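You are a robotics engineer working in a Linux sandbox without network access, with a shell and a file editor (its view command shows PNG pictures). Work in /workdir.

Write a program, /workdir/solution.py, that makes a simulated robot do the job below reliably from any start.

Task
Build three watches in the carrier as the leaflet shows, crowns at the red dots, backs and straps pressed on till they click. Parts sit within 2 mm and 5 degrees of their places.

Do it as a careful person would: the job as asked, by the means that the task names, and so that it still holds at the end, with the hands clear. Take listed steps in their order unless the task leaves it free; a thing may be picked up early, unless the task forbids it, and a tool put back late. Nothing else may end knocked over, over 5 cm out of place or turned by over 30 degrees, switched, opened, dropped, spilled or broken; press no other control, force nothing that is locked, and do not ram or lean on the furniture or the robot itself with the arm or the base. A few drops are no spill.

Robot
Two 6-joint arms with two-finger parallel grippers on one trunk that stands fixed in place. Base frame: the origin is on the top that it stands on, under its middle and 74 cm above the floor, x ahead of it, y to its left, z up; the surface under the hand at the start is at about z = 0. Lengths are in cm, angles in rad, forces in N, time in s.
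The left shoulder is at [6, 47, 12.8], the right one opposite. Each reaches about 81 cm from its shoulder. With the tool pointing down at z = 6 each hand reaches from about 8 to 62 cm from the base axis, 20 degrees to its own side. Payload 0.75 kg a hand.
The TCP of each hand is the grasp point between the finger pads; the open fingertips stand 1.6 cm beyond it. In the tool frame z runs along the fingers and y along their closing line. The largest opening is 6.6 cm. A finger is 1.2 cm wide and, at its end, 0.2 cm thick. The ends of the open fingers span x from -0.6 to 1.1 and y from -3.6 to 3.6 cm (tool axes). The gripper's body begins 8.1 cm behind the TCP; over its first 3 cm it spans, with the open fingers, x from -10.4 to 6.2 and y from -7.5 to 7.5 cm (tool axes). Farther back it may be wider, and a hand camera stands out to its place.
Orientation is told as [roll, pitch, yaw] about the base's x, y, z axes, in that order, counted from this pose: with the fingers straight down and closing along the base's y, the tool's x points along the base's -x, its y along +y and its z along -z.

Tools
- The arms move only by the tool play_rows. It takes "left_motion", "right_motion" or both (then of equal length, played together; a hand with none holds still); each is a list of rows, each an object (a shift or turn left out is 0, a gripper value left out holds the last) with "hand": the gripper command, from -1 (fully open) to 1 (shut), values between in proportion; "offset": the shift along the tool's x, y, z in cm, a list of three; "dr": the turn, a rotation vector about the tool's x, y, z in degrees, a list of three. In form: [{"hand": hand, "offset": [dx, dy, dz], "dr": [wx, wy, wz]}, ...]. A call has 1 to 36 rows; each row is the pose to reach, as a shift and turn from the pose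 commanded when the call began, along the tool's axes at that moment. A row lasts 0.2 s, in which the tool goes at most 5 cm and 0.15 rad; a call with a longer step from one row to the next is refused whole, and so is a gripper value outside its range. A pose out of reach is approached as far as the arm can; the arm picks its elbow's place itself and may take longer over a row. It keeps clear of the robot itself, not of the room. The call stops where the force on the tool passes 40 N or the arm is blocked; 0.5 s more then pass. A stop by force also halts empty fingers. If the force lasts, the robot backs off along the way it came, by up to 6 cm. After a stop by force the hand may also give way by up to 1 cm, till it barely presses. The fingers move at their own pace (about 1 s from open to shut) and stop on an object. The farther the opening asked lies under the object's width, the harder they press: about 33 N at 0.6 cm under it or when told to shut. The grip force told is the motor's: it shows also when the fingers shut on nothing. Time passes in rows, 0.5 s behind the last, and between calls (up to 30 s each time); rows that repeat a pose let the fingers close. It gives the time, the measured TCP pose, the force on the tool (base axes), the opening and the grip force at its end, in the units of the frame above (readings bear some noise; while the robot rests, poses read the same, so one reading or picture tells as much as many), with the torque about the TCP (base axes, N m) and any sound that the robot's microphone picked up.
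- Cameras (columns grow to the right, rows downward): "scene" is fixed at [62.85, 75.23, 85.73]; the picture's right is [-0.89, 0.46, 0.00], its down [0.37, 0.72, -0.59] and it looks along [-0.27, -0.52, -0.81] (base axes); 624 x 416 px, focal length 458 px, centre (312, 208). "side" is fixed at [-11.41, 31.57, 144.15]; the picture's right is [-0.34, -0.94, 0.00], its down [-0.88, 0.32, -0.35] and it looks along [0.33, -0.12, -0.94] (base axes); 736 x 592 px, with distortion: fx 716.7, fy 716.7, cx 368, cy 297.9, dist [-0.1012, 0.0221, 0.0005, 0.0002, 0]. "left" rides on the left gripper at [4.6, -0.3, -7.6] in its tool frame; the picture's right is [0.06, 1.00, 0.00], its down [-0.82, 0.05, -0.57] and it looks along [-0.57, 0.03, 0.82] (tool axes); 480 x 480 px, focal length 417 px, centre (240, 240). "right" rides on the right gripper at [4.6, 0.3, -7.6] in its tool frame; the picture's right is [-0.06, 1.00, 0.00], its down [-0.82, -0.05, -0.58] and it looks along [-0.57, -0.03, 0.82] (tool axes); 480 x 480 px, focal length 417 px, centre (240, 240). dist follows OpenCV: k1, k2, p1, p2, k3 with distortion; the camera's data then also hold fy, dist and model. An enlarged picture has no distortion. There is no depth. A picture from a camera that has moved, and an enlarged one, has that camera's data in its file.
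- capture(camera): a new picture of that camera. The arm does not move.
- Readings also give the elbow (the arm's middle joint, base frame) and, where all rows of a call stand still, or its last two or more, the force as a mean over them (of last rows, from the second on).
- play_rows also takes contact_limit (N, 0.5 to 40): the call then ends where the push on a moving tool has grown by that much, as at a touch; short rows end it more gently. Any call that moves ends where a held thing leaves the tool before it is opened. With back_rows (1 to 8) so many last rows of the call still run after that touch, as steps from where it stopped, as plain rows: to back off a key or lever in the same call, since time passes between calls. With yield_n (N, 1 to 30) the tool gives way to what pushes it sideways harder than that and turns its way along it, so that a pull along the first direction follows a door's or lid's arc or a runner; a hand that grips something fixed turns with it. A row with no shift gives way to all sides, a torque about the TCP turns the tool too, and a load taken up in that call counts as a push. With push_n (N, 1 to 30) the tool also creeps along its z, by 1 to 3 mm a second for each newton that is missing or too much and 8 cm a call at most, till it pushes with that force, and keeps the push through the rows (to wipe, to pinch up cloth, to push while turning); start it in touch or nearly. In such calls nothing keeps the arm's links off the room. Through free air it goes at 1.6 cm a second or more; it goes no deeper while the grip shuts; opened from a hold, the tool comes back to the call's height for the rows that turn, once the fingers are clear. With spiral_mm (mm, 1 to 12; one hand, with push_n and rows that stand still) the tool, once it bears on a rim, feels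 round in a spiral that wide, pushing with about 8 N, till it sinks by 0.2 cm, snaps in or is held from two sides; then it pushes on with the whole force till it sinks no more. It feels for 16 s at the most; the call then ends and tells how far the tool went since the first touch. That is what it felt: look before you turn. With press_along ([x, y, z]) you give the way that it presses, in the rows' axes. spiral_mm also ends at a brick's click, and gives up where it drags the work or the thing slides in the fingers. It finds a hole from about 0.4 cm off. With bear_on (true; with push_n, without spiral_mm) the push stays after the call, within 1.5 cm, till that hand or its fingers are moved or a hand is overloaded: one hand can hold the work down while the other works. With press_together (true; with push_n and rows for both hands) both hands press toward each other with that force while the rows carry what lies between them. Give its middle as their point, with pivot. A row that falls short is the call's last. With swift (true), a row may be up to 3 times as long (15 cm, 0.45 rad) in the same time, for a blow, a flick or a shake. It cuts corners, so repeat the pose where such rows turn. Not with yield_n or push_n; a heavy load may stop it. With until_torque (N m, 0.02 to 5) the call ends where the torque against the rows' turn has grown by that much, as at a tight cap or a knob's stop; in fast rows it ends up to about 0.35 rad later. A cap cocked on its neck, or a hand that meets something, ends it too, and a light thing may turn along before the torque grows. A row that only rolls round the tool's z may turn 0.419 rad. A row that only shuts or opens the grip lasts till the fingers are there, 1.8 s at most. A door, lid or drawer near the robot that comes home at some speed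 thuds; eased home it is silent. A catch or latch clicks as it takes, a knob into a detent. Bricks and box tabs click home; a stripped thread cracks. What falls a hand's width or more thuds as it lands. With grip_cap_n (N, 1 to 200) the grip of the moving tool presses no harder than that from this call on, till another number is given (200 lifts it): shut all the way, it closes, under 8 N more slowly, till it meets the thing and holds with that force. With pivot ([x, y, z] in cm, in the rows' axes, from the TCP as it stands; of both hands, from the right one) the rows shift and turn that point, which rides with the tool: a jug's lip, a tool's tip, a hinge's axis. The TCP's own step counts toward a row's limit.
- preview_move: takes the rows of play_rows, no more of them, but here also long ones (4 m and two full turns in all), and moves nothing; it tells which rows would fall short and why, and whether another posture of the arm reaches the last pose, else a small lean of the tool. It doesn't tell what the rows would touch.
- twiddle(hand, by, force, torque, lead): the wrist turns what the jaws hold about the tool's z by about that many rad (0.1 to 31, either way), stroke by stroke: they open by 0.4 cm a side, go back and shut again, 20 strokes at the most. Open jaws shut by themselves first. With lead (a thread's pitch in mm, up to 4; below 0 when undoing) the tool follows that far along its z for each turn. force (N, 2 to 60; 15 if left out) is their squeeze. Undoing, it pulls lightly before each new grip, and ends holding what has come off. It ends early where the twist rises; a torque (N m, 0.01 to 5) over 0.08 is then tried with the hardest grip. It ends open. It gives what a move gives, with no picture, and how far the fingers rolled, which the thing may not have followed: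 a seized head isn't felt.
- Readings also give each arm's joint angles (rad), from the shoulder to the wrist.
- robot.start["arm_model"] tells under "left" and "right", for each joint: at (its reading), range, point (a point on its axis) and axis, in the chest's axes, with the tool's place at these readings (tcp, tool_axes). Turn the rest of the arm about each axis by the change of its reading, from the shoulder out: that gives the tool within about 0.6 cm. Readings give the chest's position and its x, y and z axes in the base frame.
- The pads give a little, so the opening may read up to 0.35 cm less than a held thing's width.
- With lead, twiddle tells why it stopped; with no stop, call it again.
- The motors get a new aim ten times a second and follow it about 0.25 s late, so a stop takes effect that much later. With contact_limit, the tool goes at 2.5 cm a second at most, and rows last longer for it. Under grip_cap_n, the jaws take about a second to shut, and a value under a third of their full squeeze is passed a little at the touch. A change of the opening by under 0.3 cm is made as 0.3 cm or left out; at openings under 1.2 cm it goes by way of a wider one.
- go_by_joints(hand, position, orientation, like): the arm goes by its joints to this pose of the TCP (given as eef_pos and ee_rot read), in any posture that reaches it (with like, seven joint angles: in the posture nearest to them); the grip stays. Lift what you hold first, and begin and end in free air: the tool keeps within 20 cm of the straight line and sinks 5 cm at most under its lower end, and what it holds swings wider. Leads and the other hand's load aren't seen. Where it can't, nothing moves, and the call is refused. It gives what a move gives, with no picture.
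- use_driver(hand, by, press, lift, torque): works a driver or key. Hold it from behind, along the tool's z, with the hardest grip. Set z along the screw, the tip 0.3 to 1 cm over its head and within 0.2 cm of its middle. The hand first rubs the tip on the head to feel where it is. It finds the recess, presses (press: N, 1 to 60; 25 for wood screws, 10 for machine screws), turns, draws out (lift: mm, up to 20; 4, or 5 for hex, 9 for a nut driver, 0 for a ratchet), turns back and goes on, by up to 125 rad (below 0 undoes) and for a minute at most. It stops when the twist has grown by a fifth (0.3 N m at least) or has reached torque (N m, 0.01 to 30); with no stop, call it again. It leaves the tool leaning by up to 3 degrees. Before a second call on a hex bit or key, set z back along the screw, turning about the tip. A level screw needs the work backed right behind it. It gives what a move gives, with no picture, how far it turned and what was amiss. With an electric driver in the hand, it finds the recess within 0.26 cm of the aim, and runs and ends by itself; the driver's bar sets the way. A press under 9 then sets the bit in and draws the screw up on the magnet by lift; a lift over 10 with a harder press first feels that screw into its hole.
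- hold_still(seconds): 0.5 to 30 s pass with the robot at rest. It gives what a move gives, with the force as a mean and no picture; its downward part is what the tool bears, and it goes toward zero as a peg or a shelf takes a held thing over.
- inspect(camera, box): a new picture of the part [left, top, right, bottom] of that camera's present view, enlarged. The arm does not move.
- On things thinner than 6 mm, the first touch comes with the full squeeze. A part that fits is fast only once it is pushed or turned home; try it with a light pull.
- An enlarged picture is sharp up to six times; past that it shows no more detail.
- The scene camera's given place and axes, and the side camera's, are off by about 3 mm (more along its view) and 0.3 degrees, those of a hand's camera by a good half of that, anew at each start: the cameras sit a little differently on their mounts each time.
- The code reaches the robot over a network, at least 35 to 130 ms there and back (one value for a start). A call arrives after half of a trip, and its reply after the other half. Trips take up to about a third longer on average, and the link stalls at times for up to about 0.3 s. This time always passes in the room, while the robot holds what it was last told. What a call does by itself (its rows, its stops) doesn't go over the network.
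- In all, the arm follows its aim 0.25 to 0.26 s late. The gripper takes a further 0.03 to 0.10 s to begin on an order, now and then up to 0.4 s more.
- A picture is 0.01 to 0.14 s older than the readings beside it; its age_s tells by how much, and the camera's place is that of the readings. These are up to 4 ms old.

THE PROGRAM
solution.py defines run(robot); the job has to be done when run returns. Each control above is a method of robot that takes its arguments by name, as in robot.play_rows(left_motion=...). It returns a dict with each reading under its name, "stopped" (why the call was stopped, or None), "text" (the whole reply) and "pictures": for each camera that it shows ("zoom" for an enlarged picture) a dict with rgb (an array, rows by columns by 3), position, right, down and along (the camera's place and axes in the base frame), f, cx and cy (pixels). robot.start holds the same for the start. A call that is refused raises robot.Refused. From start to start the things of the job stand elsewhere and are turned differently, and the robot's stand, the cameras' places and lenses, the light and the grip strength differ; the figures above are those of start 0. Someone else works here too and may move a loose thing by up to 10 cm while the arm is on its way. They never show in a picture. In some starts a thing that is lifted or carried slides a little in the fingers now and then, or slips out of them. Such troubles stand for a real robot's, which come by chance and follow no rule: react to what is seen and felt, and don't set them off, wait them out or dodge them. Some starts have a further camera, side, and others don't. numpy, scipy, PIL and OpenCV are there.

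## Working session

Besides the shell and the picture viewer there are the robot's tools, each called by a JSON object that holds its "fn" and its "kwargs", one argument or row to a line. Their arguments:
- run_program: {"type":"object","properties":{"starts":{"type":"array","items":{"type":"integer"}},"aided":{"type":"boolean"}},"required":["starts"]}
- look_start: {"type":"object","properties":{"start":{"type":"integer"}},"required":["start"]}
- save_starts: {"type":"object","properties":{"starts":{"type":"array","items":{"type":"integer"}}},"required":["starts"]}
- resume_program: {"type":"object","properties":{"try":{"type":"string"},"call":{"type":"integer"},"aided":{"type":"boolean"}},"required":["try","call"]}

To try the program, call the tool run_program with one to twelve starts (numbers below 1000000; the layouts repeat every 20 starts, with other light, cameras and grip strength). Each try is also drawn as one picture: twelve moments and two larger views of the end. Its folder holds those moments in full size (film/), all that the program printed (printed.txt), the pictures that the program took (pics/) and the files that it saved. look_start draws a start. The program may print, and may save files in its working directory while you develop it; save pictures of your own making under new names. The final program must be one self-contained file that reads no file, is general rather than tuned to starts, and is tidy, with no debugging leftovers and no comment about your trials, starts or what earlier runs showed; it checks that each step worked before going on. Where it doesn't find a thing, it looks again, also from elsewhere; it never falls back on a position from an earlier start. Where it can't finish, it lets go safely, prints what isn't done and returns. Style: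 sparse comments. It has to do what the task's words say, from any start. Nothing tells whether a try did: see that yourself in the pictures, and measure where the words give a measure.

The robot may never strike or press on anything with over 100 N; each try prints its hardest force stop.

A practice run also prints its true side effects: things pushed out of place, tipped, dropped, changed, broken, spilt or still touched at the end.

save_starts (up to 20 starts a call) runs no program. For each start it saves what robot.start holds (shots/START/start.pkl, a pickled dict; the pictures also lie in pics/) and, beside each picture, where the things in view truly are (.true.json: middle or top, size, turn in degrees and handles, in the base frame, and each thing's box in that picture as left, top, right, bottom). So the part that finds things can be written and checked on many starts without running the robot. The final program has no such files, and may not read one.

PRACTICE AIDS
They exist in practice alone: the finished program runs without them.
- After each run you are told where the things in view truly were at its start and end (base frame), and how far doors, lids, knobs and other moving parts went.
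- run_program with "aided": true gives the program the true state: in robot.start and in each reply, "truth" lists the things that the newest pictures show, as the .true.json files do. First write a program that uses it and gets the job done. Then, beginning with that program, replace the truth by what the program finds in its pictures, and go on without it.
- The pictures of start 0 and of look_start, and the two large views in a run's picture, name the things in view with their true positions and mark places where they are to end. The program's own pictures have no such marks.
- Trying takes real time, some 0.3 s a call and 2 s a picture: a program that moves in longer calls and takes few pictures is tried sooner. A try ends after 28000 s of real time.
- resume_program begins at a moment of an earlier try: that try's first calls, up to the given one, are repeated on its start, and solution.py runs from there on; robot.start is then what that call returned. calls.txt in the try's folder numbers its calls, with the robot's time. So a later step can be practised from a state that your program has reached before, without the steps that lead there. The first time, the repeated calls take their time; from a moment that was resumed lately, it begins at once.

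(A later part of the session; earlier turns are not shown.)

View /workdir/start0/pics/000_scene.png

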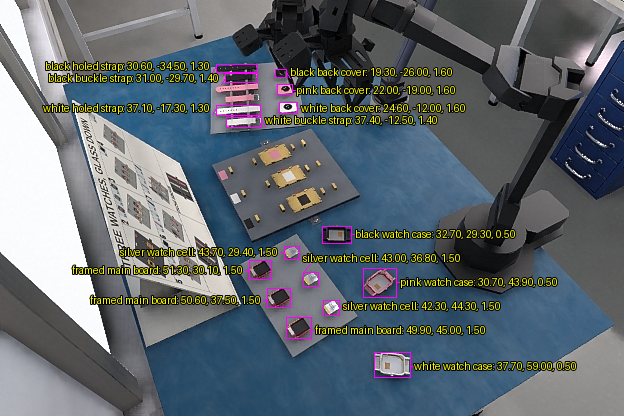

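```bash
cd /workdir; for r in 040_start40 040_start31 040_start47; do grep -v 'fit p' runs/$r/log.txt | awk '/picked cell/{f=1} /INSTALL cell/{f=0} f' | grep -E 'picked|servo|seen|fingers' | cut -c12-120 | head -34; echo; done
```

```text
  picked cell of the pink watch left heading 90 lean 0 opening 2.06 7.7 [-0.01 -0.   -0.07] [-0.  -0.3  0. ]
   servo True p67 [-0.04  0.   -0.04] [-0.4  0.5 -0.2] r 53
   servo True p69 [ 0.02 -0.08  0.11] [-0.4  0.6 -0.2] r 54
    fingers 2.38 -> 2.35 0.1 [34.83  1.89  2.15  0.4 ]
  seen p71 [ 0.01 -0.    0.15] [-0.8  0.5  0.4] False
    fingers 3.00 -> 2.91 0.1 [34.74  1.98  5.16  0.7 ]
   servo True p75 [-0.02 -0.01 -0.01] [0.3 0.3 0.1] r 53
   servo False p81 [ 0.08 -0.14  0.26] [0.6 0.1 0.4] r 54
   ! pick the fingers did not get down round the cell of the pink watch
    fingers 3.00 -> 3.01 0.0 [34.73  1.88  5.22  0.48]
   servo True p85 [-0.01  0.07  0.11] [ 0.5 -0.1  0.4] r 53
   servo False p91 [-0.01 -0.09  0.23] [-0.1 -0.   0.2] r 54
   ! pick the fingers did not get down round the cell of the pink watch
    fingers 3.00 -> 3.01 0.0 [34.85  1.87  5.2   0.36]
   servo True p95 [-0.01  0.01 -0.03] [0.3 0.2 0.8] r 53
   servo False p101 [0.09 0.   0.2 ] [0.7 0.  0.1] r 54
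   ! pick the fingers did not get down round the cell of the pink watch
    fingers 3.00 -> 3.01 0.2 [34.78  1.82  5.17  0.46]
   servo True p105 [-0.01 -0.03  0.09] [ 0.4 -0.   0.6] r 54
   servo False p111 [ 0.03 -0.12  0.27] [-0.1 -0.8  0.1] r 54
   ! pick the fingers did not get down round the cell of the pink watch
  picked cell of the black watch left heading 90 lean 0 opening 2.06 6.6 [ 0.08 -0.    0.  ] [-0.  -0.4  0. ]
   servo True p122 [ 0.03 -0.01  0.02] [ 0.3  0.1 -0.1] r 41
   servo True p124 [ 0.08 -0.1   0.06] [-0.5 -0.2  0.1] r 41
    fingers 2.38 -> 2.55 6.5 [34.99 17.89  2.19  1.09]
  seen p127 [0.16 0.12 0.41] [  1.1 -13.9   2.4] False
    fingers 3.00 -> 2.96 0.2 [34.88 17.82  5.34  3.05]
   servo True p131 [ 0.08 -0.05 -0.07] [-0.2 -0.6 -0.1] r 41
   servo True p133 [ 0.06 -0.03 -0.02] [ 0.2 -0.4 -0.1] r 41
    fingers 0.00 -> 2.06 6.6 [34.91 17.81  2.58  3.  ]
  picked cell of the black watch left heading 90 lean 0 opening 2.06 6.9 [ 0.06  0.   -0.02] [-0.   0.4 -0. ]
   servo True p139 [-0.01 -0.06  0.02] [0.3 0.2 0.1] r 41
   servo True p141 [ 0.05 -0.08  0.05] [0.9 0.1 0.3] r 41
    fingers 2.38 -> 2.35 0.1 [34.96 17.93  2.21  0.68]

  picked cell of the black watch left heading 90 lean 0 opening 2.05 7.3 [-0.02  0.    0.  ] [ 0.   0.1 -0. ]
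   servo True p88 [-0.02  0.    0.01] [-0.6 -0.2  0. ] r 44
   servo True p92 [-0.06 -0.06  0.14] [-0.4  0.2  0.2] r 44
    fingers 2.37 -> 2.35 0.1 [23.94  6.85  2.5   0.8 ]
  seen p94 [ 0.05 -0.   -0.  ] [-2.2 -0.8  0.1] True
  picked cell of the white watch left heading 90 lean 0 opening 2.05 7.4 [-0.01 -0.   -0.03] [-0.  -0.1  0. ]
   servo True p106 [-0.05  0.02 -0.06] [-0.2  0.6  0.2] r 51
   servo True p108 [-0.06  0.01  0.11] [-0.   0.6  0.3] r 51
    fingers 2.37 -> 2.35 0.0 [23.92 -1.18  2.5   1.77]
  seen p110 [ 0.02 -0.08  0.23] [-0.2  0.4  0.6] False
    fingers 3.00 -> 3.15 0.1 [23.98 -1.09  5.65  1.61]
   servo True p114 [0.01 0.08 0.  ] [0.3 0.4 0.5] r 51
   servo False p120 [ 0.07 -0.06  0.17] [0.1 0.2 0.2] r 51
   ! pick the fingers did not get down round the cell of the white watch
    fingers 3.00 -> 3.08 0.0 [23.95 -1.2   5.66  1.62]
   servo True p124 [-0.06  0.11  0.05] [0.4 0.5 0.2] r 51
   servo False p130 [ 0.02 -0.06  0.15] [-0.3  0.1 -0.1] r 51
   ! pick the fingers did not get down round the cell of the white watch
    fingers 3.00 -> 3.1 0.0 [23.95 -1.06  5.59  1.35]
   servo True p134 [ 0.03  0.09 -0.04] [ 0.   0.7 -0.1] r 51
   servo False p140 [ 0.14 -0.07  0.18] [ 0.2 -0.1  0.3] r 51
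   ! pick the fingers did not get down round the cell of the white watch
    fingers 3.00 -> 2.99 0.0 [23.93 -1.15  5.45  1.39]
   servo True p144 [ 0.09 -0.07 -0.08] [ 0.5 -0.   0.3] r 51
   servo False p150 [ 0.09 -0.04  0.15] [-0.  -0.3  0.1] r 51
   ! pick the fingers did not get down round the cell of the white watch

  picked cell of the pink watch left heading 90 lean 0 opening 2.05 7.2 [ 0.04 -0.   -0.14] [ 0.   0.4 -0. ]
   servo True p99 [-0.06 -0.03 -0.07] [-0.5  0.7 -0.3] r 49
   servo False p103 [ 0.02 -0.07  0.19] [-0.5  0.6 -0.3] r 49
   servo True p105 [-0.04  0.    0.01] [-0.5  0.7 -0.2] r 49
   servo False p109 [ 0.12 -0.07  0.27] [-0.5  0.   0.2] r 49
   servo True p115 [ 0.02 -0.01  0.  ] [0.  0.6 0.1] r 49
   servo False p119 [ 0.07 -0.1   0.24] [0.1 0.5 0.3] r 49
   servo True p121 [-0.04  0.05 -0.02] [0.4 1.  0.1] r 49
   servo False p125 [ 0.02 -0.11  0.25] [0.1 0.1 0.3] r 49
    fingers 0.00 -> 2.05 7.3 [24.6   1.48  3.55  2.03]
    fingers 3.05 -> 3.06 0.0 [14.82 13.75  1.4   0.43]
  seen p129 [-12.31  -9.33  -0.95] [ 1.5 -0.2 -0.9] False
```

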